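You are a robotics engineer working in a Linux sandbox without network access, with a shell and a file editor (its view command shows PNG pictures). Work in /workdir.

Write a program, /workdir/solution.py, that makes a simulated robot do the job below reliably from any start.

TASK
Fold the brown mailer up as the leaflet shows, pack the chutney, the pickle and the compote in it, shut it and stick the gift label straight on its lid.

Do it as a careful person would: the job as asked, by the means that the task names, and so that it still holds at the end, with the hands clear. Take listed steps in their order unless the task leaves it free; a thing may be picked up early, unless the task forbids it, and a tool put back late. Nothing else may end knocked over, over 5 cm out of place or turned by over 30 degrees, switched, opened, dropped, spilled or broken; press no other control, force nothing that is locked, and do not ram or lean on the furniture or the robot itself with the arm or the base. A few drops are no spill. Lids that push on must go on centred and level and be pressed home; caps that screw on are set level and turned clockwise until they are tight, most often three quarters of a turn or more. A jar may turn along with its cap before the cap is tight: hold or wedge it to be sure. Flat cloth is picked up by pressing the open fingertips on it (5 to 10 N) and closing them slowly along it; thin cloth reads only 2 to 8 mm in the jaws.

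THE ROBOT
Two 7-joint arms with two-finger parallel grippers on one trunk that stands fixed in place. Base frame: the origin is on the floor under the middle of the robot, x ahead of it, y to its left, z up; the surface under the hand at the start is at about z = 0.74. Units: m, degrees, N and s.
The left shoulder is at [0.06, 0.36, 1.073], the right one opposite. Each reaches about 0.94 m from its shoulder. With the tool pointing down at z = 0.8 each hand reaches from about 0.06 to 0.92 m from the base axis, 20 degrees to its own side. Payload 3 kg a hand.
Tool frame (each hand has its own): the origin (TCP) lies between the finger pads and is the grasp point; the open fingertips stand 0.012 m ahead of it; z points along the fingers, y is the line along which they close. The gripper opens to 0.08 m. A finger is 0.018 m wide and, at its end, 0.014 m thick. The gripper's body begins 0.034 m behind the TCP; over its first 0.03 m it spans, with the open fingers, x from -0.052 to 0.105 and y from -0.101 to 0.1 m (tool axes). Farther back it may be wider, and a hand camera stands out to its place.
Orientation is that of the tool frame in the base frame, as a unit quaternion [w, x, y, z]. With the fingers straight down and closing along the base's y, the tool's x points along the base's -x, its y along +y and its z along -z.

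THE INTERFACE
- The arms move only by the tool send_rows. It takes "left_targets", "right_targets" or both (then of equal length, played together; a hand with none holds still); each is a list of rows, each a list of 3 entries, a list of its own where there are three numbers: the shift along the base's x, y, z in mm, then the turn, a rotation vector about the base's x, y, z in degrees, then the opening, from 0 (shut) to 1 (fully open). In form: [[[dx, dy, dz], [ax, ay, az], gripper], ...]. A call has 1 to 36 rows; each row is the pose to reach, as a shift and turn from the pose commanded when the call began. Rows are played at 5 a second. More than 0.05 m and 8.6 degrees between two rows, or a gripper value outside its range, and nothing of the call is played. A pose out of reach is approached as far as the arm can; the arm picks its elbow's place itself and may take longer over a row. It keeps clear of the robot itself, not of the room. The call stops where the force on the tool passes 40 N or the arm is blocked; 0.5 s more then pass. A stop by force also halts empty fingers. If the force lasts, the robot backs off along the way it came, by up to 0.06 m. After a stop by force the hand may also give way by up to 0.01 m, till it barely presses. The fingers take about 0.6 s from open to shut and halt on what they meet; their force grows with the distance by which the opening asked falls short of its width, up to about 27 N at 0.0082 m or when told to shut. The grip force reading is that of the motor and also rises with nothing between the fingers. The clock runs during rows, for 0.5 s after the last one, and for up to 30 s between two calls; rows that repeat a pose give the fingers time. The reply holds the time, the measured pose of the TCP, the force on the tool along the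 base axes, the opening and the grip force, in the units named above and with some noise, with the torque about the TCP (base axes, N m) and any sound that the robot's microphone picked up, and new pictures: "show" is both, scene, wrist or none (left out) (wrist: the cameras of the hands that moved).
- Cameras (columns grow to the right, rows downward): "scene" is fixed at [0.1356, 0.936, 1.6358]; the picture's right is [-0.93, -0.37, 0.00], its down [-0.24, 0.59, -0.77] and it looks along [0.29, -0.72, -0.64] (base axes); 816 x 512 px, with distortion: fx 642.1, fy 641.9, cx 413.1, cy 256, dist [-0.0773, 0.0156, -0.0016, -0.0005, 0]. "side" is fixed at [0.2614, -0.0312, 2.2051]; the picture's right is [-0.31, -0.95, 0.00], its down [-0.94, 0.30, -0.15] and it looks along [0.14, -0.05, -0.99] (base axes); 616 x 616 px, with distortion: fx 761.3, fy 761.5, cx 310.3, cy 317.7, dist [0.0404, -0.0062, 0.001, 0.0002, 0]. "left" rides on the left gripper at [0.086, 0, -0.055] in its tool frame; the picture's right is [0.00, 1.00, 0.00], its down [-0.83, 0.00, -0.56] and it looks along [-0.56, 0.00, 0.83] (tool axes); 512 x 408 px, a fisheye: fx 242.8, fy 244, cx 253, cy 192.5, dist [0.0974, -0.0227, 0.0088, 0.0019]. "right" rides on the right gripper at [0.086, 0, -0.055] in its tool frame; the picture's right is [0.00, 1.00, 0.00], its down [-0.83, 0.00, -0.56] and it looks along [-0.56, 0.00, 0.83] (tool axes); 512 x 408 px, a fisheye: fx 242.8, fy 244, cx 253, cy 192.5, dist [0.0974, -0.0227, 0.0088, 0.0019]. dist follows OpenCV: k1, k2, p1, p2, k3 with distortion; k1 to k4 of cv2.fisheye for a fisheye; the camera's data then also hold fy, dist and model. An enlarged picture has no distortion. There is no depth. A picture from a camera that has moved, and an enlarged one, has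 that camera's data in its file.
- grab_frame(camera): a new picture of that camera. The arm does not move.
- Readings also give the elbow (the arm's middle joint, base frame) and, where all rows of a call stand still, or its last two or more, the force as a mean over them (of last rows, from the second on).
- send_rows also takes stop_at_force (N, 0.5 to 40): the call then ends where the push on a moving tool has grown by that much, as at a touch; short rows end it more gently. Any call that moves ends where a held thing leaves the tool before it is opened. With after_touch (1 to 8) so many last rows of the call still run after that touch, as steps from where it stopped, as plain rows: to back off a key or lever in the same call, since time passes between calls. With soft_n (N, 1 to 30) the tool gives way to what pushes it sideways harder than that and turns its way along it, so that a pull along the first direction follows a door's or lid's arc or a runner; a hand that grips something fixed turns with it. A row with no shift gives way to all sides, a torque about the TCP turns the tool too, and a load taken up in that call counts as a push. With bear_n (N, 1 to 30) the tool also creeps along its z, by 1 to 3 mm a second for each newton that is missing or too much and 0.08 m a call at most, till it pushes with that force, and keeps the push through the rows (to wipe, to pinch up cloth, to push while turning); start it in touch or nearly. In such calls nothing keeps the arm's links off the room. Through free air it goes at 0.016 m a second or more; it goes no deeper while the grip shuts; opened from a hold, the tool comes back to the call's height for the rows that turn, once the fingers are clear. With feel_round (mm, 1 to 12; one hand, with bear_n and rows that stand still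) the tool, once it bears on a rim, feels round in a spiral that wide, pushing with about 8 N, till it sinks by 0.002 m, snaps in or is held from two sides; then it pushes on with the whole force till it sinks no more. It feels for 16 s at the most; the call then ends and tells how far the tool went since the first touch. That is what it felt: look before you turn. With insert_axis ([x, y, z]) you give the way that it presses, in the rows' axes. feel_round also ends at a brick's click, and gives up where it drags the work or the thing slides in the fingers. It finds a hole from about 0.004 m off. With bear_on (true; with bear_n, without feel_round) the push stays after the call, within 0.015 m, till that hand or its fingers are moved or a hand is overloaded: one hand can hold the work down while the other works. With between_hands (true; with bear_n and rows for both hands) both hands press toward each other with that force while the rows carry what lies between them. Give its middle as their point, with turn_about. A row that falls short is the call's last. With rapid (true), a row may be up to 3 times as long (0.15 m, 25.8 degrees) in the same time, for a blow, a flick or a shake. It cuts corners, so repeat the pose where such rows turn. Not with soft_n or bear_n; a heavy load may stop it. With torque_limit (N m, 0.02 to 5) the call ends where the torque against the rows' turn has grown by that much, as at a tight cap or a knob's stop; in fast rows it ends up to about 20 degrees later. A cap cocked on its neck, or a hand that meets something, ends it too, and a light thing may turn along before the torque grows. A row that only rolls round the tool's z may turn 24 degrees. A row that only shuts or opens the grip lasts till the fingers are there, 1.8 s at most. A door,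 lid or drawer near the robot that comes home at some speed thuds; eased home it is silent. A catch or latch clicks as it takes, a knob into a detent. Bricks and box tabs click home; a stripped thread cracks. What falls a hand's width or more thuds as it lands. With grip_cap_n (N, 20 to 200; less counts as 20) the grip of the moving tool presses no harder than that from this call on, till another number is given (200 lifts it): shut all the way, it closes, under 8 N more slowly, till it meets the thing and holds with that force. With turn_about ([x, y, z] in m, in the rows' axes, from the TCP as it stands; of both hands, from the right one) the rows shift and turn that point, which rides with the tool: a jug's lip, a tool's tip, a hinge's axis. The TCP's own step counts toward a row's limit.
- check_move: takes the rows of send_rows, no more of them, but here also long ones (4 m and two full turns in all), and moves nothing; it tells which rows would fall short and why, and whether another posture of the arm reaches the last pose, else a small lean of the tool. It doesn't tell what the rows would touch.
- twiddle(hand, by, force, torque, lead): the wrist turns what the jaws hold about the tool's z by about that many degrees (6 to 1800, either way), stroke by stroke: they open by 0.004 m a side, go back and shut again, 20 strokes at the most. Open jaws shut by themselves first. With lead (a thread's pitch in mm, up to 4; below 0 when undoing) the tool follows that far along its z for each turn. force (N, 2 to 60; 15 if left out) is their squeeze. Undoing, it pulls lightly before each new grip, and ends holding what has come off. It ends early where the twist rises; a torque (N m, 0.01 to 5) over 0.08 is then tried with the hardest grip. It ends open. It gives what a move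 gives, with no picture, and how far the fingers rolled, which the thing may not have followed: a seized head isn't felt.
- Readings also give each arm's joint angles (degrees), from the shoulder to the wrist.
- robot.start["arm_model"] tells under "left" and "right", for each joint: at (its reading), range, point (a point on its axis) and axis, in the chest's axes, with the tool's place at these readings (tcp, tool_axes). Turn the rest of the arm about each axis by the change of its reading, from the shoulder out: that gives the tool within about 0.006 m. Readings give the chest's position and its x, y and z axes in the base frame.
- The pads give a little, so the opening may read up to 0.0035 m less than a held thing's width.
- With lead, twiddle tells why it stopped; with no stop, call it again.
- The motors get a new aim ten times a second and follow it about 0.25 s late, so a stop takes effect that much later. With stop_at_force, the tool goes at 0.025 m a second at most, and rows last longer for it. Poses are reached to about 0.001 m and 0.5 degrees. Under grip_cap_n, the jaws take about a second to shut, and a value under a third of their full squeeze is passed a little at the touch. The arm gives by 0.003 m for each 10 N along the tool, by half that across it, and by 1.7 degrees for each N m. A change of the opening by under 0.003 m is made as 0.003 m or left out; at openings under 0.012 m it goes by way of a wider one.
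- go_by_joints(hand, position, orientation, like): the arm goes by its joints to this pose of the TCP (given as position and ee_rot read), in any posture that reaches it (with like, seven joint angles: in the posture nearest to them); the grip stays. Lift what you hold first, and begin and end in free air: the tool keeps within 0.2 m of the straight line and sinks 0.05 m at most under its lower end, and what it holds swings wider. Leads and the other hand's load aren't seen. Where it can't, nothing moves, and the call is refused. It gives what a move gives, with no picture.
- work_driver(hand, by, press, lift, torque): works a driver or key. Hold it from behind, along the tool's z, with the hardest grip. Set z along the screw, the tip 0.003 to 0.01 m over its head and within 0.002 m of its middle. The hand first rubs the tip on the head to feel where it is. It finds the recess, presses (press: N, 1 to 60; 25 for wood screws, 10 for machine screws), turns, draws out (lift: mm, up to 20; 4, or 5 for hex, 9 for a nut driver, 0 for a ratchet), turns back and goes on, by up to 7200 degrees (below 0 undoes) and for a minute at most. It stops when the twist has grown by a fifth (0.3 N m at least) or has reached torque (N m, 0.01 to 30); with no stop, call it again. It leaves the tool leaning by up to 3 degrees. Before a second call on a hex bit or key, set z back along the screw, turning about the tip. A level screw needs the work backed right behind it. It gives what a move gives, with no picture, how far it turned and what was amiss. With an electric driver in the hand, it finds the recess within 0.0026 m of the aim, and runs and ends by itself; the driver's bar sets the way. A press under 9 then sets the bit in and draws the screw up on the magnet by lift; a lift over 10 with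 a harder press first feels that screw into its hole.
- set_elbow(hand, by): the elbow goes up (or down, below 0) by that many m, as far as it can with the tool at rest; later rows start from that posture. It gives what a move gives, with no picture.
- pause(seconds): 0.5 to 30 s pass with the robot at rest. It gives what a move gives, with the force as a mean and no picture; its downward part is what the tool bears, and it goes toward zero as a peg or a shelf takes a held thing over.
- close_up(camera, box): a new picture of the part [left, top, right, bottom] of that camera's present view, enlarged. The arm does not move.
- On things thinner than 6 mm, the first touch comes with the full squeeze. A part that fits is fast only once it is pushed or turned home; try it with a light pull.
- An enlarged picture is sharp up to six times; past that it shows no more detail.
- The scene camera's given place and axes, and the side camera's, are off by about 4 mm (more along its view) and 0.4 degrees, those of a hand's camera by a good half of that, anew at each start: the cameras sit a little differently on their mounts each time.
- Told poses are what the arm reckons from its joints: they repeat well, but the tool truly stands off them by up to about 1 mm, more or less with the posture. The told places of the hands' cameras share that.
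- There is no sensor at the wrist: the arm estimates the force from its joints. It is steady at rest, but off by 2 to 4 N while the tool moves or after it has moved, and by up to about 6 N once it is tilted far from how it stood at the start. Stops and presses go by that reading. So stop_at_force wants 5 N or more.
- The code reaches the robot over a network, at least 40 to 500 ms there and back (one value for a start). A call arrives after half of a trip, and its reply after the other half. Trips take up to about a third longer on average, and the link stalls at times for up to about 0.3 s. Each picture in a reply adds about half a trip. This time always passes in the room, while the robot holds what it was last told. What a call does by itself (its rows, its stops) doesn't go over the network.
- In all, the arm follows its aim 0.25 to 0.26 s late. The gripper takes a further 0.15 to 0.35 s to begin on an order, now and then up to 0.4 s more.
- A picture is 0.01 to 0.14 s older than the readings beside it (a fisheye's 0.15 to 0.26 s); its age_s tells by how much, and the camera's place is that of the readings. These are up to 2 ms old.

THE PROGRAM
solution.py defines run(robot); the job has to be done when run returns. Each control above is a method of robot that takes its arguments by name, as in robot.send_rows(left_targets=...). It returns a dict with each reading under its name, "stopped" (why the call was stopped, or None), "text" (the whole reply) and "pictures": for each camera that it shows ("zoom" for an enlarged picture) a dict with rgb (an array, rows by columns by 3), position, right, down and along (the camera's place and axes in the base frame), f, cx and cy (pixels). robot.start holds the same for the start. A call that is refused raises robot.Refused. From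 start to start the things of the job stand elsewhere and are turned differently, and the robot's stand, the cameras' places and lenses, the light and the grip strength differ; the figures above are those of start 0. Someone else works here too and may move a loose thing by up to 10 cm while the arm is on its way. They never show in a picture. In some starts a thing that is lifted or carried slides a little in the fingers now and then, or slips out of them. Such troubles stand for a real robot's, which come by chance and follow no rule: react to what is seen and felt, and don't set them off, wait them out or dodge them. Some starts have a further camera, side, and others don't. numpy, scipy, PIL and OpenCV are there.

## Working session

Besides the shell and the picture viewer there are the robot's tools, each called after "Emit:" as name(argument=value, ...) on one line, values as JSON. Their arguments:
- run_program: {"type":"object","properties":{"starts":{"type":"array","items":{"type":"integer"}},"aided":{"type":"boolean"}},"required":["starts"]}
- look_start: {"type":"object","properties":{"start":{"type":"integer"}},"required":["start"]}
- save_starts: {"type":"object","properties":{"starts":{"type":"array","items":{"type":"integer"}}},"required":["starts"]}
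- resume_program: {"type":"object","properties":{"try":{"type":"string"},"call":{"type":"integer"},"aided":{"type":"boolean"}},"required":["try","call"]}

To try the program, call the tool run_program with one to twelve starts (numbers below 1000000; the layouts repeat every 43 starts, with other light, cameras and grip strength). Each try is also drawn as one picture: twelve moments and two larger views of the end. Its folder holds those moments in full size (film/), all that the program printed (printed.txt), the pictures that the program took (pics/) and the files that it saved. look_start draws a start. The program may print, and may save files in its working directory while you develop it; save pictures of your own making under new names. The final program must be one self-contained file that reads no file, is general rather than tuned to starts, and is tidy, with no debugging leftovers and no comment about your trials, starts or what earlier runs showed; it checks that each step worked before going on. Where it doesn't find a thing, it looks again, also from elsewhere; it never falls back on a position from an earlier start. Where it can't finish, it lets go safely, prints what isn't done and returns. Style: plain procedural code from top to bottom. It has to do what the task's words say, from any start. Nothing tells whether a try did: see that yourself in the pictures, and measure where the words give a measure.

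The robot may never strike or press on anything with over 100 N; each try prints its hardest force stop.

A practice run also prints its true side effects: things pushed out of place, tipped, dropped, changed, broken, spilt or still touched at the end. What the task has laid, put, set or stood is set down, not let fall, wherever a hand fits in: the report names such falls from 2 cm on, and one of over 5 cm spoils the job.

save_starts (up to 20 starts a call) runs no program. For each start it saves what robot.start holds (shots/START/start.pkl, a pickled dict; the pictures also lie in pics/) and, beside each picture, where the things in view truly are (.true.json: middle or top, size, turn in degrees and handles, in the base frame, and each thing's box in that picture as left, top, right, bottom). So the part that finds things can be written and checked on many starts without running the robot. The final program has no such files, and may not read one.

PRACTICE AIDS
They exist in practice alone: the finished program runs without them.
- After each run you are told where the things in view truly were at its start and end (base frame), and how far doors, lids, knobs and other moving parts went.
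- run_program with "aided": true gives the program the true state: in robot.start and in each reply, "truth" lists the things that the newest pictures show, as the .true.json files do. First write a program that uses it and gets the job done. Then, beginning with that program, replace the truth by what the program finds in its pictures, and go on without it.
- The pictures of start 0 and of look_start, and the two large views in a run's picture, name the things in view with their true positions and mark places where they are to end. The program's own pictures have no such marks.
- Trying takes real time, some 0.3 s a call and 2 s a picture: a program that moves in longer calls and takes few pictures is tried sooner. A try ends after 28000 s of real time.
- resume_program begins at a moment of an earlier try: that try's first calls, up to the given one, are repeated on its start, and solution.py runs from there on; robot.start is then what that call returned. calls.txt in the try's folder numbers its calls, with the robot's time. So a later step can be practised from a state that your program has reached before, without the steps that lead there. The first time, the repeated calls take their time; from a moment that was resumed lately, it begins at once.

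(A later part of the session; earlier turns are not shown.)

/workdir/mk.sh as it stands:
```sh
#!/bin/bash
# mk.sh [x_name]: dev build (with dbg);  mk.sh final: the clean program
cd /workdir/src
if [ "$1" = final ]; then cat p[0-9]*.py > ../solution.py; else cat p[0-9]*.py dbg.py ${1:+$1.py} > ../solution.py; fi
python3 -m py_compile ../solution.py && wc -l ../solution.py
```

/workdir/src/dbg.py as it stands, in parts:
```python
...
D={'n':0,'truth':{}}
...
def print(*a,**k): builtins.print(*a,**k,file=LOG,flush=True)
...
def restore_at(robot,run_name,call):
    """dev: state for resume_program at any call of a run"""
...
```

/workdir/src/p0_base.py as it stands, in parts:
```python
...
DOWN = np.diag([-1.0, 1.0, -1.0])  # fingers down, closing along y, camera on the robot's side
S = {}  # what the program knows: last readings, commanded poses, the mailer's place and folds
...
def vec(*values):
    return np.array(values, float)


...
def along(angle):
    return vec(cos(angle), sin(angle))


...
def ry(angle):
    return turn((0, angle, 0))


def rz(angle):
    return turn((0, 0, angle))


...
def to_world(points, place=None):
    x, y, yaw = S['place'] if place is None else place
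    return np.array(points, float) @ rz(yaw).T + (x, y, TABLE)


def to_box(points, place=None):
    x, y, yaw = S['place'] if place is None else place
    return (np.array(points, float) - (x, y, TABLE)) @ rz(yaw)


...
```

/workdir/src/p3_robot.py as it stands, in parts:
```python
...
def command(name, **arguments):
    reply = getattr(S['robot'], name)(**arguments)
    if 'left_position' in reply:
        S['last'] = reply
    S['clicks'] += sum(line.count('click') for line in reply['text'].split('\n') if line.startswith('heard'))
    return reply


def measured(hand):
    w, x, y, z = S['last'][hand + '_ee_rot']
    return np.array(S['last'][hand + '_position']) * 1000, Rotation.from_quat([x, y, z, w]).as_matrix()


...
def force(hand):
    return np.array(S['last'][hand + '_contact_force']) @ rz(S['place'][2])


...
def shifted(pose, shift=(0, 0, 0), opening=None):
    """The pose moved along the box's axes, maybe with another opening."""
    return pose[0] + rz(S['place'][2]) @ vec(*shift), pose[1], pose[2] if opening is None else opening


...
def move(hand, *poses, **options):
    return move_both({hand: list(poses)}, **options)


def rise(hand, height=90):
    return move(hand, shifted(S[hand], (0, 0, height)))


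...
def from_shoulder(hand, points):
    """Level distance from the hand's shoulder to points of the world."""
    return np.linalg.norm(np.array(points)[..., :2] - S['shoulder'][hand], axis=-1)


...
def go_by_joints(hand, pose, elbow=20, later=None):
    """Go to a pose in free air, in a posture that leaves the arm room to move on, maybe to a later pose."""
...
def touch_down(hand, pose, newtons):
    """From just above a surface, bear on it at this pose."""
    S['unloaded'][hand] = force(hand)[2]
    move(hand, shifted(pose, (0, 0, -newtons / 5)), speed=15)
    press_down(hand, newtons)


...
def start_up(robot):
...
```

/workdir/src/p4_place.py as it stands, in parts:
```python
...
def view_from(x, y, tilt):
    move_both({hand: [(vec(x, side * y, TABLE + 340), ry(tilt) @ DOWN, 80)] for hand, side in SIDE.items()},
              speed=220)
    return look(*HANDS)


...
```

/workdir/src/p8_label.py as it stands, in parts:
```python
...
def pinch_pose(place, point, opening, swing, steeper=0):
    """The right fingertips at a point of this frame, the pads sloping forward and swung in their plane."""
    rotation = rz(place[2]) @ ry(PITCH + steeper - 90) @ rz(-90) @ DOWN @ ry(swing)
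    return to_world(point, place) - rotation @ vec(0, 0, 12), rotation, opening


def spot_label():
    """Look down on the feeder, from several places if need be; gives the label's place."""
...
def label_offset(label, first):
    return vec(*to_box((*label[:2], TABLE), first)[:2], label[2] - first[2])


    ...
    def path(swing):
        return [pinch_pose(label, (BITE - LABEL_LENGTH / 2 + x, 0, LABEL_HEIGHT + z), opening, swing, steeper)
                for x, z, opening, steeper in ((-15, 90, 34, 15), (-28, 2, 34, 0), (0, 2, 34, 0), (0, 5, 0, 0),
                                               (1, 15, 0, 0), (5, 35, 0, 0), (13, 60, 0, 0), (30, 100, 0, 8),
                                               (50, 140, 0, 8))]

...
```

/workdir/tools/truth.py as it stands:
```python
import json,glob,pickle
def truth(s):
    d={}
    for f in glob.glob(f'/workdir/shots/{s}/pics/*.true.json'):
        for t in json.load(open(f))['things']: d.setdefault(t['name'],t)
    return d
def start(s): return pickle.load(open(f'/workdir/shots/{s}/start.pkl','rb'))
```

```bash
cd /workdir; cat src/p7_pack.py src/p8_label.py src/p9_run.py src/dbg.py src/x_label.py
```

```text
# ---------------------------------------------------------------- packing

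PACKING = {'chutney': (4, 0), 'pickle': (-24, 30), 'compote': (-24, -33)}  # where the fingers fit beside each jar


def shift_tray():
    """Take the tray by its right wall and slide it to where the lid and the label are in easy reach."""
    places = np.array([(x, y, 0) for x in range(440, 541, 5) for y in np.arange(-200, 1, 10) + S['place'][1]])
    tray = np.array([to_world(rectangle(-67, 67, -110, 110), place) for place in places])
    goal = places[np.argmin(shortfall('inland', tray, 15) + shortfall('clearance', tray, 80)
                            + np.linalg.norm(places[:, :2] - (465, 30), axis=1) / 10)]
    for _ in range(3):
        if (abs(S['place'] - goal) < (15, 30, 5)).all():
            return
        hover('left', pose_at((-20, 300, 150), DOWN, 80))
        hover('right', finger_pose('right', -15, 105, 45, 45, finger=0))
        move('right', finger_pose('right', -15, 105, 45, 45, finger=0))
        set_jaws('right', 0)
        S['place'] = goal
        move('right', finger_pose('right', -15, 105, 45, 0, finger=0), speed=60)
        set_jaws('right', 45)
        inspect('right', -20, 270)


def jars_in_box():
    """The places, in the box frame, of the jars that stand in the tray."""
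    hover('left', pose_at((-15, 0, 150), DOWN, 80))
    seen = find_jars(look('left')[0], S['place'], 140, 1, JAR_HEIGHT + 3)
    places = [to_box((x, y, TABLE))[:2] for x, y, _ in seen]
    return [place for place in places if (abs(place) < (50, 85)).all()]


def round_the_wing(place, opening):
    """Poses at carrying height from above a jar's place to the tray, clear of the lid's upright wing."""
    x, y, _ = to_box(vec(*place[:2], TABLE))
    return [pose_at((*point, 120), DOWN, opening) for point in ((x, max(y, 290)), (min(x, -30), max(y, 290)), (-30, 230))]


def push_jar(start, end, opening):
    """Lower the fingertips into the tray at `start` and push on to `end`."""
    move('left', pose_at((*start, 62), DOWN, opening))
    move('left', pose_at((*start, 30), DOWN, opening), pose_at((*end, 30), DOWN, opening), speed=60)
    back = 0.75 * vec(*end) + 0.25 * vec(*start)
    move('left', pose_at((*back, 32), DOWN, opening), pose_at((*back, 90), DOWN, opening))


def pack_jar(name):
    before = len(jars_in_box())
    for _ in range(4):
        move('left', *round_the_wing(S['jars'][name], 80)[::-1], speed=220)
        pick_jar(name)
        rise('left', 75)
        move('left', *round_the_wing(S['jars'][name], 0), speed=200)
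        observe(['right'])
        if holds_jar():
            move('left', pose_at((*PACKING[name], 120)))
            set_jar_down(to_world((*PACKING[name], 0)), 3, S['place'][2], 60)
        if len(jars_in_box()) > before:
            return
    raise RuntimeError(f'the {name} is not in the box')


def pack():
    shift_tray()
    hover('right', finger_pose('right', -20, 345, 170, 80, finger=0))
    pack_jar('chutney')
    push_jar((-42, 0), (0, 0), 24)
    pack_jar('pickle')
    push_jar((-24, -18), (-24, 15), 0)
    pack_jar('compote')


# ---------------------------------------------------------------- shutting the lid

LID_HINGE, LID_LENGTH = vec(66.5, 70.5), 130  # x and z of the hinge


def side_pose(hand, x, y, z, opening, thickness=0):
    """The hand lies level and comes from its own side; the front finger's tip is at this point."""
    side = SIDE[hand]
    return pose_at((x, side * y, z), rx(-side * 90) @ rz(90 * side) @ DOWN, opening,
                   (0, side * (opening / 2 + thickness), 12))


def top_pose(x, z, opening, lean=0, thickness=0, y=0, finger=1):
    """The left hand closes along the box's x; its front (1) or back (-1) finger's tip is at this point."""
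    return pose_at((x, y, z), ry(lean) @ rz(-90) @ DOWN, opening, (0, -finger * (opening / 2 + thickness), 12))


def outer_face(angle, length):
    """A point on the outer face of a flap of the upright lid, which is bent toward the robot by `angle`."""
    return length * along(angle + 90) + 1.5 * along(angle)


def clamp_wing(hand):
    """Sweep the wing round and squeeze it flat on the lid."""
    def behind(angle, length, opening, thickness=0):
        return side_pose(hand, *(vec(66.5, 97) + outer_face(angle, length)), 155, opening, thickness)

    go_by_joints(hand, side_pose(hand, 95, 280, 230, S[hand][2], 14), 10)
    move(hand, side_pose(hand, 95, 200, 155, 60, 14), side_pose(hand, 95, 142, 155, 60, 14))
    move(hand, *(behind(angle, 47, 60, 14) for angle in range(0, 91, 15)),
         *(behind(*step) for step in ((100, 35, 60), (115, 37, 55), (130, 38, 48), (145, 38, 38), (160, 38, 26),
                                      (170, 38, 14))), side_pose(hand, 66.5, 59, 155, 0), speed=80, dwell=3)
    return gap(hand) > 4.5


def release_wing(hand):
    move(hand, side_pose(hand, 51.5, 59, 155, 30), side_pose(hand, 36.5, 59, 155, 60), dwell=1)
    move(hand, side_pose(hand, 36.5, 200, 155, 60))


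def straighten_wing():
    """The long squeeze leaves the right wing bent too far in; a finger round its edge draws it back."""
    def hook(x, y, yaw=37):
        return pose_at((x, -y, 150), rz(-yaw) @ rx(80) @ rz(-90) @ DOWN, 0, (0, 14, 12))

    if move('right', hook(-25, 130, 10), hook(-25, 50), hook(21, 50)):
        move('right', hook(21, 79), speed=50, dwell=1)
        move('right', hook(0, 79))
    move('right', hook(-25, 79), hook(-25, 130, 10), side_pose('right', 36.5, 280, 230, 0))


def hold_tuck_flap():
    hover('left', top_pose(31.5, 305, 70, y=290))
    move('left', top_pose(31.5, 305, 70), top_pose(31.5, 235, 70), speed=200)
    move('left', top_pose(66.5, 235, 0), dwell=3)
    move('left', top_pose(66.5, 231, 0), speed=20)
    return gap('left') > 1.2


def tuck_claw(lid):
    """The front finger holds the tuck flap bent under, the back finger lies on the lid."""
    tip = outer_face(118, 38) + (0, LID_LENGTH)
    return top_pose(*(LID_HINGE + rz(lid)[:2, :2] @ tip), (1.5 - tip[0]) / cos(50), 50 - lid)


def bend_tuck_flap():
    def behind(angle, length, thickness=0):
        return top_pose(*(LID_HINGE + (0, LID_LENGTH) + outer_face(angle, length)), 70,
                        np.interp(angle, (30, 100), (25, 50)), thickness)

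    go_by_joints('left', top_pose(100, 320, S['left'][2], 25, 14, 250), 30)
    return (move('left', top_pose(100, 320, 70, 25, 14), top_pose(88, 245, 70, 25, 14))
            and move('left', *(behind(angle, 45, 14) for angle in (0, 15, 30, 45)),
                     *(behind(angle, 38) for angle in (55, 70, 85, 100, 118)), tuck_claw(0), speed=80, dwell=2))


def lower_lid():
    """Swing the lid down till the tuck flap is inside the front wall, then press it home."""
    move('left', *map(tuck_claw, np.linspace(0, 55, 8)))
    move('left', *map(tuck_claw, (60, 65, 70)), speed=60)
    reach = np.linalg.norm(tip_of('left', (0, S['left'][2] / 2, 12))[::2] - LID_HINGE)
    move('left', *(top_pose(*(LID_HINGE + outer_face(lid, reach + further)), opening, lean, finger=-1)
                   for lid, further, lean, opening in ((72, 3, -18, 70), (76, 8, -12, 80), (82, 12, -6, 80),
                                                       (87, 16, 0, 80), (90, 16, 0, 80), (94, 16, 0, 80))),
         speed=30, dwell=2)
    rise('left', 70)


def shut():
    hover('left', pose_at((-20, 290, 200), DOWN, 80))
    observe(HANDS)
    if not (hold_tuck_flap() and clamp_wing('right')):
        raise RuntimeError('the right wing could not be creased')
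    move('right', side_pose('right', 66.5, 59, 151, 0), speed=20)
    move('left', top_pose(41.5, 235, 50), dwell=2)
    move('left', top_pose(41.5, 315, 50), top_pose(41.5, 315, 50, y=290), speed=200)
    if not clamp_wing('left'):
        raise RuntimeError('the left wing could not be creased')
    release_wing('left')
    move('left', side_pose('left', 36.5, 280, 230, 60))
    if not bend_tuck_flap():
        raise RuntimeError('the tuck flap could not be bent')
    release_wing('right')
    straighten_wing()
    lower_lid()
    closing = ('lid', 'tuck', 'left wing', 'right wing')
    inspect('left', -20, 200, **dict.fromkeys(closing, 90))
    if min(S['folds'][name] for name in closing) < 78:
        raise RuntimeError('the lid is not shut')
    S['locked'] += closing
    S['folds'].update(dict.fromkeys(closing, 90))


# ---------------------------------------------------------------- the gift label

LID_TOP, LABEL_SHIFT = 70.5, -20  # the leaflet shows the label right of the lid's middle
PITCH, BITE = 50, 14  # of the fingers under the level, and how much of the label they take


def pinch_pose(place, point, opening, swing, steeper=0):
    """The right fingertips at a point of this frame, the pads sloping forward and swung in their plane."""
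    rotation = rz(place[2]) @ ry(PITCH + steeper - 90) @ rz(-90) @ DOWN @ ry(swing)
    return to_world(point, place) - rotation @ vec(0, 0, 12), rotation, opening


def spot_label():
    """Look down on the feeder, from several places if need be; gives the label's place."""
    for shift in ((0, 0), (0, 0), (0, 80), (70, 0), (-60, 0), (0, -60)):
        outward = S['label'][:2] + shift - S['shoulder']['right']
        aim = S['shoulder']['right'] + outward * np.clip(1, *vec(380, 690) / np.linalg.norm(outward))
        go_by_joints('right', (vec(*aim, TABLE + 230), DOWN, S['right'][2]))
        label = find_label(look('right')[0], S['label'], 200, 1)
        if label is not None:
            return label
    raise RuntimeError('the label is not on its feeder')


def label_offset(label, first):
    return vec(*to_box((*label[:2], TABLE), first)[:2], label[2] - first[2])


def slide_label(label):
    """Press the fingertips on a label that has been moved, and draw its end back over the feeder's edge."""
    goal = vec(*to_world((-6, 0, 0), S['label'])[:2], S['label'][2])
    spot = (*np.clip((29, 0) - label_offset(label, S['label'])[:2] / 2, (-40, -19), (40, 19)), LABEL_HEIGHT)
    start, end = to_world(spot, label), to_world(spot, goal)
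    lean = np.interp(from_shoulder('right', start), (300, 360, 690, 840), (15, 0, 0, -35))
    rotation = rz(label[2] / 2) @ ry(lean) @ DOWN
    touching = start - rotation @ vec(-9 * np.sign(lean), 0, 12), rotation, 10
    go_by_joints('right', shifted(touching, (0, 0, 110)), 10)
    move('right', shifted(touching, (0, 0, 110)), shifted(touching, (0, 0, 8)))
    touch_down('right', touching, 8)
    move('right', (S['right'][0] + end - start, rz(goal[2] - label[2]) @ rotation, 10), speed=35, dwell=1)
    rise('right', 110)


def present_label():
    """The label's place, once its end overhangs the feeder as it did at first."""
    for _ in range(4):
        label = spot_label()
        if (abs(label_offset(label, S['label']) + (5, 0, 0)) < (14, 15, 12)).all():
            return label
        slide_label(label)
    raise RuntimeError('the label does not overhang its feeder')


def peel_label(label):
    """Pinch the end that overhangs the feeder and peel the label off; gives the hand's swing."""
    def path(swing):
        return [pinch_pose(label, (BITE - LABEL_LENGTH / 2 + x, 0, LABEL_HEIGHT + z), opening, swing, steeper)
                for x, z, opening, steeper in ((-15, 90, 34, 15), (-28, 2, 34, 0), (0, 2, 34, 0), (0, 5, 0, 0),
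                                               (1, 15, 0, 0), (5, 35, 0, 0), (13, 60, 0, 0), (30, 100, 0, 8),
                                               (50, 140, 0, 8))]

    def effort(swing):
        return solve_arm('right', path(swing)[1], 10)[1] + abs(swing) / 15

    for swing in sorted((0, 20, -20, 35), key=effort):
        above, before, under, shut_on, *peeling = path(swing)
        go_by_joints('right', above, 10, before)
        if in_reach('right', path(swing)):
            break
    if move('right', above, before, under, speed=100):
        look('right')
        move('right', shut_on, dwell=5)
        move('right', *peeling, speed=60)
        look('right')
    else:
        move('right', above)
    return swing


def lay_label(swing):
    """Touch the label's hanging end on the lid and roll the rest down while drawing back."""
    def at(x, height, opening=0):
        return pinch_pose(S['place'], (x, LABEL_SHIFT, LID_TOP + height), opening, swing)

    far_end, lowest = LABEL_LENGTH / 2, 17 + 9 * abs(sin(swing)) * sin(PITCH)
    go_by_joints('right', at(far_end - 54, 150), 10)
    observe(['left'])
    move('right', at(far_end - 54, 100), dwell=4)
    rolling = [at(far_end - np.sqrt(97 ** 2 - height ** 2), height) for height in (81, 70, 55, 40, 28, lowest)]
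    move('right', *rolling, speed=40)
    set_jaws('right', 14, 4)
    move('right', shifted(S['right'], (-35, 0, 0)), speed=30)
    move('right', shifted(S['right'], (-10, -20, 90)))


def label_on_lid():
    """The label's place in the box frame, or None."""
    hover('left', pose_at((30, 0, 190), DOWN, 80))
    observe(['left'])
    label = find_label(look('left')[0], S['place'], 160, 1, LID_TOP)
    return None if label is None else vec(*to_box((*label[:2], TABLE))[:2], label[2] - S['place'][2])


def press_label(label):
    """Dab the label down with both fingertips, from its far end to its near end."""
    dabs = [pose_at((label[0] + x, label[1], LID_TOP + z), DOWN, 30) for x in np.linspace(48, -48, 8) for z in (6, -3, 6)]
    move('left', dabs[0])
    move('left', *dabs, speed=25)
    rise('left', 120)


def stick_label():
    hover('left', pose_at((0, 260, 170), DOWN, 80))
    for _ in range(3):
        lay_label(peel_label(present_label()))
        go_by_joints('right', pose_at((0, -330, 230), DOWN, 80))
        label = label_on_lid()
        if label is not None:
            press_label(label)
            return
        hover('left', pose_at((0, 260, 170), DOWN, 80))
    raise RuntimeError('the label is not on the lid')


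STEPS = [survey, make_room, crease_blank, stand_walls, fold_left, fold_right, pack, shut, stick_label]


def run(robot):
    start_up(robot)
    for step in STEPS:
        step()

# ================================================================ DEV ONLY
import pickle, json, glob, time as _time
np.set_printoptions(precision=1, suppress=True, linewidth=220)
D={'n':0,'truth':{}}
_command=command
def command(name,**k):
    D['n']+=1
    try: r=_command(name,**k)
    except Exception as e: print('  REFUSED',D['n'],name,str(e)[:200]); raise
    if 'truth' in r:
        t=r['truth']; t=t['things'] if isinstance(t,dict) else t; D['truth']={x['name']:x for x in t}
    if name in('send_rows','go_by_joints','pause'):
        for l in r['text'].split('\n'):
            if l.startswith('heard'): print('  SOUND',D['n'],l)
            if 'out of reach' in l: print('  SHORT',D['n'],l[:160])
        if r['stopped']: print('  STOP',D['n'],r['stopped'][:100])
    return r
_make_view=make_view
def make_view(hand,picture):
    v=_make_view(hand,picture); v['n']=D['n']
    pickle.dump({'hand':hand,'pic':picture,'truth':D['truth'],'S':{k:S[k] for k in('place','folds','mount','white')}},open(f"view{D['n']:03d}{hand[0]}.pkl",'wb'))
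    return v
TN={'back':'back wall','front':'front wall','lid':'lid','tuck':'tuck flap'}
for _h in HANDS: TN.update({_h+' back ear':_h+' back ear',_h+' front ear':_h+' front ear',_h+' outer':_h+' outer wall',_h+' ridge':_h+' wall top',_h+' inner':_h+' inner wall',_h+' wing':_h+' lid wing'})
def tfolds(): return {k:D['truth']['brown mailer '+n]['now'] for k,n in TN.items() if 'brown mailer '+n in D['truth']}
def tplace():
    t=D['truth']; A=[];B=[]
    piv={'':(0,0),' back wall':(66.5,0),' front wall':(-66.5,0),' left outer wall':(0,108.4),' right outer wall':(0,-108.4)}
    flat={' lid':(135.4,0),' tuck flap':(265.2,0),' left wall top':(0,177.4),' right wall top':(0,-177.4),' left inner wall':(0,184.2),' right inner wall':(0,-184.2),' left back ear':(101.7,105),' right back ear':(101.7,-105),' left front ear':(-101.7,105),' right front ear':(-101.7,-105),' left lid wing':(198.7,97),' right lid wing':(198.7,-97)}
    for n,p in {**piv,**flat}.items():
        x=t.get('brown mailer'+n)
        if x is None: continue
        q=x.get('pivot',x['centre'])
        if n in flat and q[2]>0.7425: continue
        A.append(p); B.append(np.array(q[:2])*1000)
    m=t.get('brown mailer')
    if len(A)<2 and not m: return None
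    A=np.array(A,float); B=np.array(B); a=A-A.mean(0); b=B-B.mean(0); sn=(a[:,0]*b[:,1]-a[:,1]*b[:,0]).sum(); cs=(a*b).sum()
    if m: sn+=3000*sin(m['yaw']+90); cs+=3000*cos(m['yaw']+90)
    yaw=np.degrees(np.arctan2(sn,cs))
    return np.r_[B.mean(0)-rz(yaw)[:2,:2]@A.mean(0),yaw]
def ab(n): return ''.join(w[0] for w in n.split()) if ' ' in n else n[0].upper()
def elbows(): return [round(swivel(h,arm_chain(h,S['last'][h+'_joint angles'])[2])) for h in HANDS]
def others(tag):
    names=JARS if 'jar' in tag else ('gift label',) if 'label' in tag else ()
    tp=tplace(); tp=S['place'] if tp is None else tp
    return [f"{n[:4]}{to_box(np.array(t['centre'])*1000,tp).round()}"+(f"t{t['tilt']}" if t.get('tilt') else '')+(f" yaw{(t['yaw']-tp[2])%180-90:.0f} z{np.array(t['foot_top_z'])*1000-740}" if n[0]=='g' else '') for n,t in D['truth'].items() if n in names]
def note(tag,*more):
    tp=tplace(); tf=tfolds()
    fs=' '.join(f"{ab(k)}={v:.0f}"+(f"/{tf[k]:.0f}" if k in tf and abs(tf[k]-v)>1.5 else '') for k,v in S['folds'].items() if (abs(v)>1.5 and abs(v-90.5)>2.5) or abs(tf.get(k,v)-v)>2.5)
    print(f"[{D['n']} {S['last']['time_s']:.0f}s] {tag}",*more,'|',S['place'] if tp is None else S['place']-tp,fs,'| F',force('left').round(),force('right').round(),'sw',elbows(),*others(tag))
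import builtins, copy, traceback, functools
LOG=open("log.txt","w") if "OFFLINE" not in globals() else None
def print(*a,**k): builtins.print(*a,**k,file=LOG,flush=True)
def traced(name,extra=lambda r:''):
    f=globals()[name]
    def g(*a,**k):
        r=f(*a,**k); note(name,*[x for x in a if isinstance(x,(str,list,tuple))][:3],extra(r)); return r
    g.__name__=name; globals()[name]=g
_fit=fit_mailer
def fit_mailer(*a,**k):
    r=_fit(*a,**k)
    D['fit']=r[3],r[4]
    if r[4]<0.8: print('   fit',r[3],round(r[4],2),r[0])
    return r
for _n in ('pick_jar','set_jar_down','slide_blank','lift_flap','bend_flap','raise_wall','hold_both_walls','raise_side_wall','roll_in','latch','hold_left_ridge','choose_workplace','shift_tray','jars_in_box','push_jar','clamp_wing','release_wing','straighten_wing','hold_tuck_flap','bend_tuck_flap','lower_lid','spot_label','slide_label','peel_label','lay_label','label_on_lid','press_label'): traced(_n,lambda r:'' if r is None else r)
traced('observe',lambda r:'%d %.2f'%D['fit'])
for _n in globals().get('TRACE',()): traced(_n)
_mb=move_both
def move_both(paths,*a,**k):
    r=_mb(paths,*a,**k)
    if D.get('verbose') or not r:
        tf=tfolds(); print('    mv',D['n'],*[f"{h[0]}{tip_of(h)} g{gap(h):.1f} F{force(h).round()}" for h in paths],' '.join(f'{ab(k)}={v:.0f}' for k,v in tf.items() if abs(v)>1.5 and abs(v-90.5)>2.5))
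    return r
def run(robot):
    first=0
    if robot.start['time_s']>0:
        best=(1e9,)
        for f in sorted(glob.glob('/workdir/runs/*/stage*.pkl')):
            d=pickle.load(open(f,'rb')); l=d['S']['last']
            e=abs(l['time_s']-robot.start['time_s'])*.3+sum(1000*np.linalg.norm(np.subtract(l[h+'_position'],robot.start[h+'_position'])) for h in HANDS)
            if e<=best[0]: best=(e,f,d)
        builtins.print('resume',best[:2]); S.update({'clicks':0,'carried':None,'shoulder':{'left':vec(60,360),'right':vec(60,-360)},**best[2]['S']},robot=robot,last=robot.start); first=best[2]['i']; D['n']=best[2]['n']
    else: start_up(robot)
    try:
        for i,step in list(enumerate(STEPS))[first:]:
            pickle.dump({'i':i,'n':D['n'],'S':{k:({a:b for a,b in v.items() if a!='pictures'} if k=='last' else v) for k,v in S.items() if k!='robot'}},open(f'stage{i}.pkl','wb'))
            print('== STAGE',i,step.__name__,'after call',D['n']); step()
        builtins.print('DONE')
    except Exception as e:
        print(traceback.format_exc()); builtins.print('FAILED in',step.__name__,repr(e)[:200])
    for c in ('scene','side'):
        try: cv2.imwrite(f'end_{c}.png',command('grab_frame',camera=c)['pictures'][c]['rgb'][:,:,::-1])
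        except Exception: pass
    note('end')
def restore_at(robot,run_name,call):
    """dev: state for resume_program at any call of a run"""
    ds=[pickle.load(open(f,'rb')) for f in glob.glob(f'/workdir/runs/{run_name}/stage*.pkl')]
    d=max((d for d in ds if d['n']<=call),key=lambda d:d['n']); S.update({'clicks':0,'carried':None,'shoulder':{'left':vec(60,360),'right':vec(60,-360)},**d['S']},robot=robot,last=robot.start); D['n']=call
    vs=[f for f in sorted(glob.glob(f'/workdir/runs/{run_name}/view*.pkl')) if d['n']<int(f[-8:-5])<=call]
    if vs: S.update(pickle.load(open(vs[-1],'rb'))['S'])
    if d['n']<call:
        for h in HANDS: S[h]=(*measured(h),gap(h))
    command('pause',seconds=0.5)
def tab(hand):
    tf=tfolds(); o,r,i=(tf.get(hand+' '+n,np.nan) for n in('outer','ridge','inner'))
    return (vec(108.5,1.5)+69*along(o)+6.8*along(o+r)+69.3*along(o+r+i)).round(1),o,r,i
def wall_state(tag,hand):
    tp=tplace(); tf=tfolds(); p,R=measured(hand); g=gap(hand); s=SIDE[hand]
    tp=S['place'] if tp is None else tp
    a=to_box(p+R@vec(0,-s*g/2,12),tp); t=tab(hand)
    print(f"  {D['n']} {tag} A y{a[1]*s:.1f} z{a[2]:.1f} g{g:.1f} G{S['last'][hand+'_grasp_force']:.0f} F{force(hand).round()} tab{t[0]} o{t[1]:.1f} r{t[2]:.1f} i{t[3]:.1f} box{(tp-S['place']).round(1)} B{tf.get('back')} F{tf.get('front')} ears {tf.get(hand+' back ear')} {tf.get(hand+' front ear')} H{force(OTHER[hand]).round()}")
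_mb2=move_both
def move_both(paths,*a,**k):
    r=_mb2(paths,*a,**k)
    if D.get('wall'): wall_state('',D['wall'])
    return r
def lab():
    t=D['truth']['gift label']; return vec(t['centre'][0]*1000,t['centre'][1]*1000,t['yaw']%180-90)
def drag(s,lean,newtons,length,opening=10,yaw=None):
    label=lab(); start=to_world((s,0,75),label); rotation=rz(label[2]/2 if yaw is None else yaw)@ry(lean)@DOWN
    touching=start-rotation@vec(-9*np.sign(lean),0,12),rotation,opening
    go_by_joints('right', shifted(touching, (-20, 0, 70)), 10)
    move('right', shifted(touching, (-20, 0, 70)), shifted(touching, (0, 0, 8)))
    touch_down('right', touching, newtons)
    print('drag',s,lean,newtons,from_shoulder('right',start))
    for i in range(3):
        move('right',(S['right'][0]-length/3*vec(*along(label[2]),0),rotation,opening),speed=15,dwell=1)
        print('   ',label_offset(lab(),label),force('right').round(),to_box(measured('right')[0],label))
    rise('right',60)
def run(robot):
    restore_at(robot,'076_start41',519); command('grab_frame',camera='right')
    label=lab(); rotation=rz(label[2])@ry(-25)@DOWN
    def at(s,y,z): return to_world((s,y,z),label)-rotation@vec(0,0,12),rotation,0
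    go_by_joints('right',at(10,62,140),10); move('right',at(10,62,140),at(40,62,95),at(40,62,70))
    for y in (56,52,48,44,40,36):
        move('right',at(40,y,70),speed=15,dwell=1)
        t=D['truth']['gift label']
        print('   ',y,label_offset(lab(),label),t['foot_top_z'],force('right').round(),to_box(measured('right')[0]+measured('right')[1]@vec(0,0,12),label))
    cv2.imwrite('w.png',command('grab_frame',camera='right')['pictures']['right']['rgb'][:,:,::-1])
    move('right',at(40,62,70),at(40,62,120))
    print(D['truth']['gift label'])
```

```bash
cd /workdir; cat > src/x_label.py <<'EOF'
def lab():
    t=D['truth']['gift label']; return vec(t['centre'][0]*1000,t['centre'][1]*1000,t['yaw']%180-90)
def drag(s,pitch,newtons,length):
    label=lab(); start=to_world((s,0,75),label); rotation=rz(label[2])@ry(pitch-90)@rz(-90)@DOWN
    touching=start-rotation@vec(0,40,12),rotation,80
    go_by_joints('right', shifted(touching, (0, 0, 70)), 10)
    move('right', shifted(touching, (0, 0, 70)), shifted(touching, (0, 0, 8)))
    touch_down('right', touching, newtons)
    command('grab_frame',camera='right')
    print('drag',s,pitch,newtons,from_shoulder('right',start),'first',label_offset(label,S['label']))
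    for i in range(3):
        move('right',(S['right'][0]-length/3*vec(*along(label[2]),0),rotation,80),speed=15,dwell=1)
        print('   ',label_offset(lab(),label),force('right').round(),to_box(measured('right')[0]+measured('right')[1]@vec(0,40,12),label))
    cv2.imwrite(f'w{pitch}{newtons}.png',command('grab_frame',camera='right')['pictures']['right']['rgb'][:,:,::-1])
    rise('right',60)
def run(robot):
    restore_at(robot,'076_start41',519); command('grab_frame',camera='right')
    drag(-40,70,6,24)
    drag(-40,70,14,24)
    drag(-40,60,9,24)
    print(D['truth']['gift label'])
EOF
./mk.sh x_label
```

```text
1611 ../solution.py
```

Emit:
resume_program(try="076_start41", call=519, aided=true)

```text
start 41: the program ran to its end; ended at 926 s after 39 calls; force stops 2, the hardest at 54 N; side effects: none; picture: runs/088_start41/film.png
truly, at the start (base frame, m): brown mailer middle [0.555, -0.159, 0.741], turned -110.0 degrees; chutney middle [0.719, 0.181, 0.762], turned 1.0 degrees; brown mailer inside top [0.558, -0.161, 0.743], turned -110.0 degrees; pickle middle [0.49, 0.252, 0.762], turned -149.0 degrees; compote middle [0.627, 0.17, 0.762], turned -162.0 degrees; gift label middle [0.829, -0.473, 0.815], turned -125.0 degrees; brown mailer right outer wall middle [0.505, -0.293, 0.741], turned to 0.0 degrees (shut 90.0, open 0.0); brown mailer right wall top middle [0.492, -0.329, 0.741], turned to 0.0 degrees (shut 90.0, open 0.0); brown mailer right inner wall middle [0.479, -0.364, 0.741], turned to 0.0 degrees (shut 90.0, open 0.0); brown mailer right back ear middle [0.601, -0.321, 0.741], turned to 0.0 degrees (shut 90.0, open 0.0); brown mailer right front ear middle [0.414, -0.251, 0.741], turned to -0.0 degrees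 (shut 90.0, open 0.0); brown mailer back wall middle [0.649, -0.195, 0.741], turned to -0.0 degrees (shut 90.0, open 0.0); brown mailer right lid wing middle [0.701, -0.345, 0.741], turned to 0.0 degrees (shut 90.0, open 0.0); brown mailer front wall middle [0.46, -0.124, 0.741], turned to 0.0 degrees (shut 90.0, open 0.0); brown mailer lid middle [0.742, -0.229, 0.741], turned to -0.0 degrees (shut 90.0, open 0.0); brown mailer left front ear middle [0.508, 0.002, 0.741], turned to -0.0 degrees (shut 90.0, open 0.0)
truly, at the end (base frame, m): brown mailer middle [0.486, 0.03, 0.741], turned -90.0 degrees; gift label middle [0.945, -0.555, 0.814], turned -113.0 degrees; label feeder middle [0.908, -0.535, 0.777], turned -119.0 degrees; brown mailer left wall top middle [0.487, 0.135, 0.811], turned to 84.2 degrees (shut 90.0, open 0.0); brown mailer left outer wall middle [0.487, 0.138, 0.776], turned to 89.6 degrees (shut 90.0, open 0.0); brown mailer left inner wall middle [0.487, 0.131, 0.777], turned to 95.2 degrees (shut 90.0, open 0.0); brown mailer left lid wing middle [0.487, 0.125, 0.782], turned to 94.2 degrees (shut 90.0, open 0.0); brown mailer lid middle [0.486, 0.03, 0.808], turned to 90.9 degrees (shut 90.0, open 0.0); brown mailer back wall middle [0.552, 0.029, 0.776], turned to 91.1 degrees (shut 90.0, open 0.0); brown mailer tuck flap middle [0.422, 0.03, 0.775], turned to 88.7 degrees (shut 90.0, open 0.0); brown mailer front wall middle [0.419, 0.03, 0.776], turned to 89.3 degrees (shut 90.0, open 0.0); leaflet middle [1.064, -0.229, 0.873], turned -89.0 degrees; brown mailer right lid wing middle [0.485, -0.062, 0.783], turned to 103.2 degrees (shut 90.0, open 0.0); brown mailer right wall top middle [0.485, -0.076, 0.811], turned to 86.1 degrees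 (shut 90.0, open 0.0); brown mailer right inner wall middle [0.485, -0.072, 0.777], turned to 93.2 degrees (shut 90.0, open 0.0); brown mailer right outer wall middle [0.485, -0.079, 0.776], turned to 89.6 degrees (shut 90.0, open 0.0)
truly, parts that move: brown mailer right outer wall turns from 90 (shut) to 0 (open) degrees: 0 at the start, 0 to 89.6 on the way, 89.6 at the end; brown mailer right wall top turns from 90 (shut) to 0 (open) degrees: 0 at the start, 0 to 86.1 on the way, 86.1 at the end; brown mailer right inner wall turns from 90 (shut) to 0 (open) degrees: 0 at the start, 0 to 93.2 on the way, 93.2 at the end; brown mailer right back ear turns from 90 (shut) to 0 (open) degrees: 0 at the start, 0 to 0 on the way, 0 at the end; brown mailer right front ear turns from 90 (shut) to 0 (open) degrees: -0 at the start, -0 to -0 on the way, -0 at the end; brown mailer back wall turns from 90 (shut) to 0 (open) degrees: -0 at the start, -0 to 91.1 on the way, 91.1 at the end; brown mailer right lid wing turns from 90 (shut) to 0 (open) degrees: 0 at the start, 0 to 103.2 on the way, 103.2 at the end; brown mailer front wall turns from 90 (shut) to 0 (open) degrees: 0 at the start, 0 to 89.3 on the way, 89.3 at the end
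```

```bash
cd /workdir; cat runs/088_start41/log.txt; ls runs/088_start41/
```

```text
drag -40 70 6 811.1431346111028 first [83.2  4.1  2. ]
    [0. 0. 0.] [ 2. -0.  4.] [-46.5   0.1  75.8]
    [0. 0. 0.] [ 2. -1.  5.] [-54.9  -0.4  76. ]
    [0. 0. 0.] [ 1. -1.  5.] [-63.3   0.1  75.4]
drag -40 70 14 811.1431346111028 first [83.2  4.1  2. ]
    [0. 0. 0.] [ 4. -3. 10.] [-44.4  -0.1  76.1]
    [0. 0. 0.] [ 5. -4. 11.] [-52.3  -0.2  75.9]
    [0. 0. 0.] [ 3. -3. 12.] [-60.4   0.1  75.4]
  STOP 544 stopped (right hand): the force on the tool passed its limit at 40 N (the readings are from after th
  STOP 545 stopped in row 4 (right hand): the force on the tool passed its limit at 54 N (the readings are from
    mv 545 r[ 304.8 -515.8   26.3] g79.5 F[-1.  0.  1.] lr=84 li=95 lw=94 rr=86 ri=93 rw=103
drag -40 60 9 811.1431346111028 first [83.2  4.1  2. ]
    [63.2 -1.9 10. ] [-1.  1.  1.] [-48.4  -0.3  50.5]
    [63.2 -1.9 10. ] [1. 1. 1.] [-56.9  -0.5  50.2]
    [63.2 -1.9 10. ] [0. 1. 1.] [-64.9  -0.1  50.3]
{'name': 'gift label', 'centre': [0.945, -0.555, 0.814], 'size': [0.076, 0.114, 0.0], 'yaw': -113.0, 'tilt': 0, 'foot_top_z': [0.812, 0.817]}
calls.txt
film
film.png
log.txt
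pics
printed.txt
solution.py
w609.png
w7014.png
w706.png
```

```bash
cd /workdir; python3 -c "
import cv2,numpy as np
a=[cv2.imread(f'runs/088_start41/{n}.png') for n in ('w706','w7014','w609')]
cv2.imwrite('view/a.png',np.hstack(a))"; tail -42 runs/088_start41/calls.txt | cut -c1-200; cat runs/088_start41/printed.txt | tail -5
```

```text
517 868.0 s go_by_joints
518 869.2 s pause
519 869.5 s grab_frame
520 870.8 s pause
521 871.0 s grab_frame
522 874.8 s go_by_joints
523 876.9 s send_rows
524 878.5 s send_rows
525 879.4 s send_rows
526 879.6 s grab_frame
527 881.3 s send_rows
528 883.0 s send_rows
529 884.5 s send_rows
530 884.7 s grab_frame
531 886.0 s send_rows
532 887.2 s go_by_joints
533 888.8 s send_rows
534 890.4 s send_rows
535 891.5 s send_rows
536 892.7 s send_rows
537 893.6 s send_rows
538 893.8 s grab_frame
539 895.5 s send_rows
540 897.1 s send_rows
541 898.6 s send_rows
542 898.9 s grab_frame
543 900.2 s send_rows
544 905.0 s go_by_joints
545 906.9 s send_rows
546 912.1 s send_rows
547 913.4 s send_rows
548 914.6 s send_rows
549 915.7 s send_rows
550 916.9 s send_rows
551 918.1 s send_rows
552 919.3 s send_rows
553 919.5 s grab_frame
554 921.2 s send_rows
555 922.7 s send_rows
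556 924.3 s send_rows
557 924.5 s grab_frame
558 925.8 s send_rows
```

View /workdir/view/a.png

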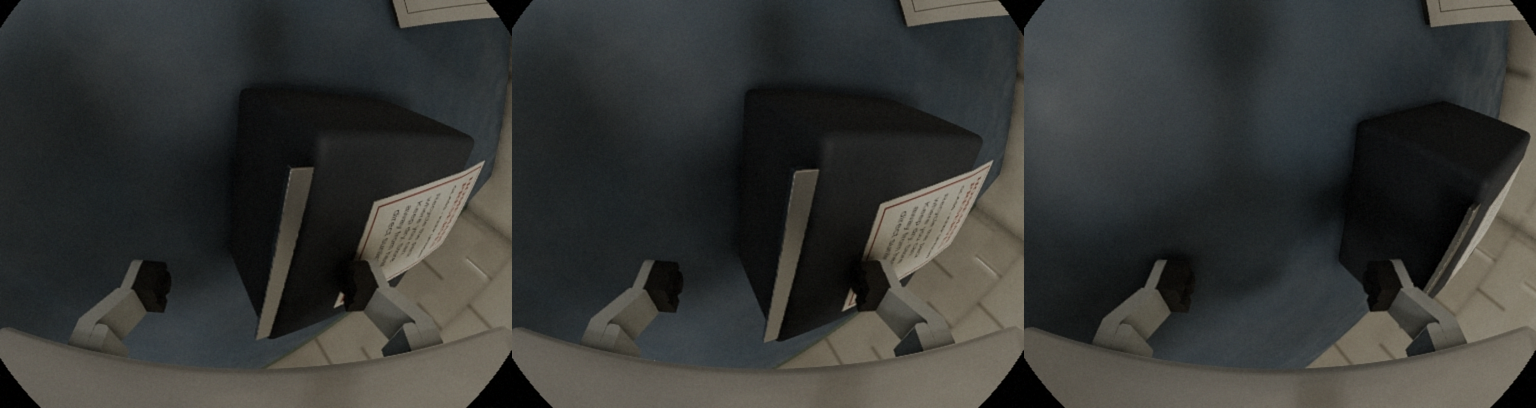

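View /workdir/runs/088_start41/film.png

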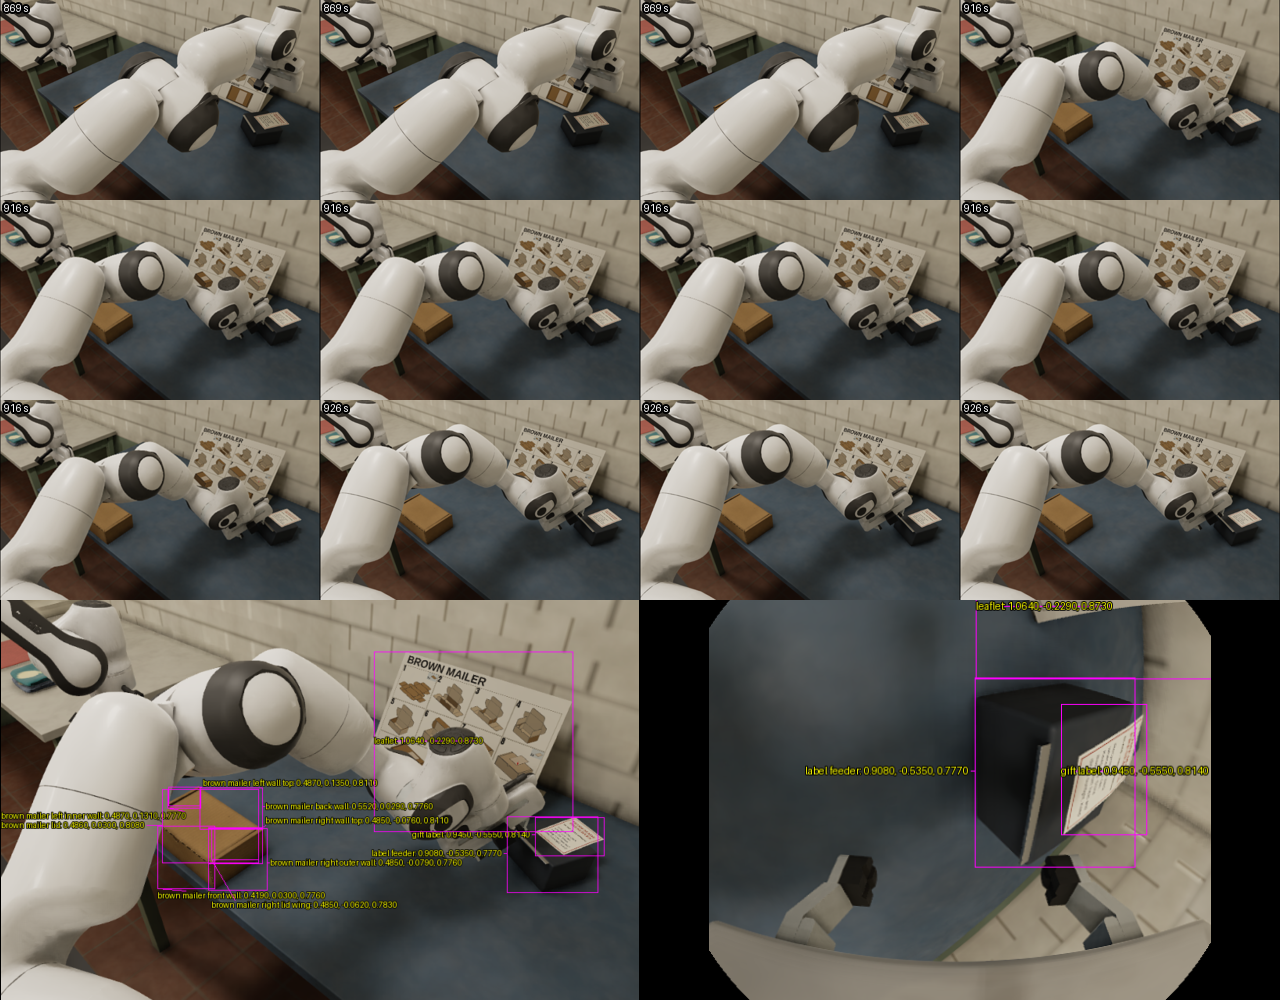

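```bash
cd /workdir
cat > src/x_scan.py <<'EOF'
def lab(n='gift label'):
    t=D['truth'].get(n)
    return None if t is None else vec(t['centre'][0]*1000,t['centre'][1]*1000,t['yaw']%180-90)
def run(robot):
    start_up(robot)
    t=robot.start['truth']; t=t['things'] if isinstance(t,dict) else t; D['truth']={x['name']:x for x in t}
    if lab() is None:
        view_from(450,350,20)
    S['label']=first=lab(); f0=lab('label feeder')
    label=spot_label()
    for i in range(2):
        above=pinch_pose(label,(-58,0,165),34,0,15)
        go_by_joints('right',above,10); command('grab_frame',camera='right')
        move('right',pinch_pose(label,(-75,0,90),34,0,0)); command('grab_frame',camera='right')
        move('right',above)
    builtins.print('LABEL dist %.0f'%from_shoulder('right',first),'moved',label_offset(lab(),first),'feeder',None if lab('label feeder') is None else label_offset(lab('label feeder'),first))
EOF
./mk.sh x_scan; python3 - <<'EOF'
import sys; sys.path.insert(0,'tools')
from truth import truth
import numpy as np
d=[]
for s in range(43):
    t=truth(s); l=t.get('gift label')
    if l: c=np.array(l['centre'][:2])*1000; d.append((round(np.linalg.norm(c-(60,-360))),s,round(l['yaw']%180-90),round(np.degrees(np.arctan2(c[1]+360,c[0]-60)))))
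print(sorted(d))
EOF
```

```text
1606 ../solution.py
[(368, 31, -8, -10), (375, 2, 20, -1), (382, 37, 30, -10), (416, 0, -4, -17), (427, 33, 27, 3), (447, 7, 19, -18), (447, 20, 8, 10), (452, 14, -34, 7), (460, 22, 39, -4), (463, 40, -21, -10), (476, 6, 29, 3), (510, 25, 19, -12), (521, 24, 26, -7), (532, 12, 14, -11), (534, 38, 7, 1), (541, 10, 10, 3), (543, 39, 39, 6), (544, 5, -32, -5), (547, 32, -10, 6), (548, 11, -21, 0), (557, 18, 18, -13), (571, 15, -36, -8), (574, 9, -11, 3), (587, 34, -35, -7), (604, 16, 15, -8), (607, 8, -32, 7), (609, 35, -29, -9), (611, 17, 34, 15), (613, 4, 33, -11), (613, 28, -39, 1), (618, 36, -22, 1), (623, 13, -29, 2), (631, 21, 0, 4), (633, 23, -32, 0), (639, 3, 9, 3), (645, 1, 18, 0), (645, 27, -25, 1), (645, 42, -25, 2), (653, 26, 12, 5), (657, 30, -25, -8), (697, 29, -12, 1), (706, 19, 12, 5), (777, 41, -35, -8)]
```

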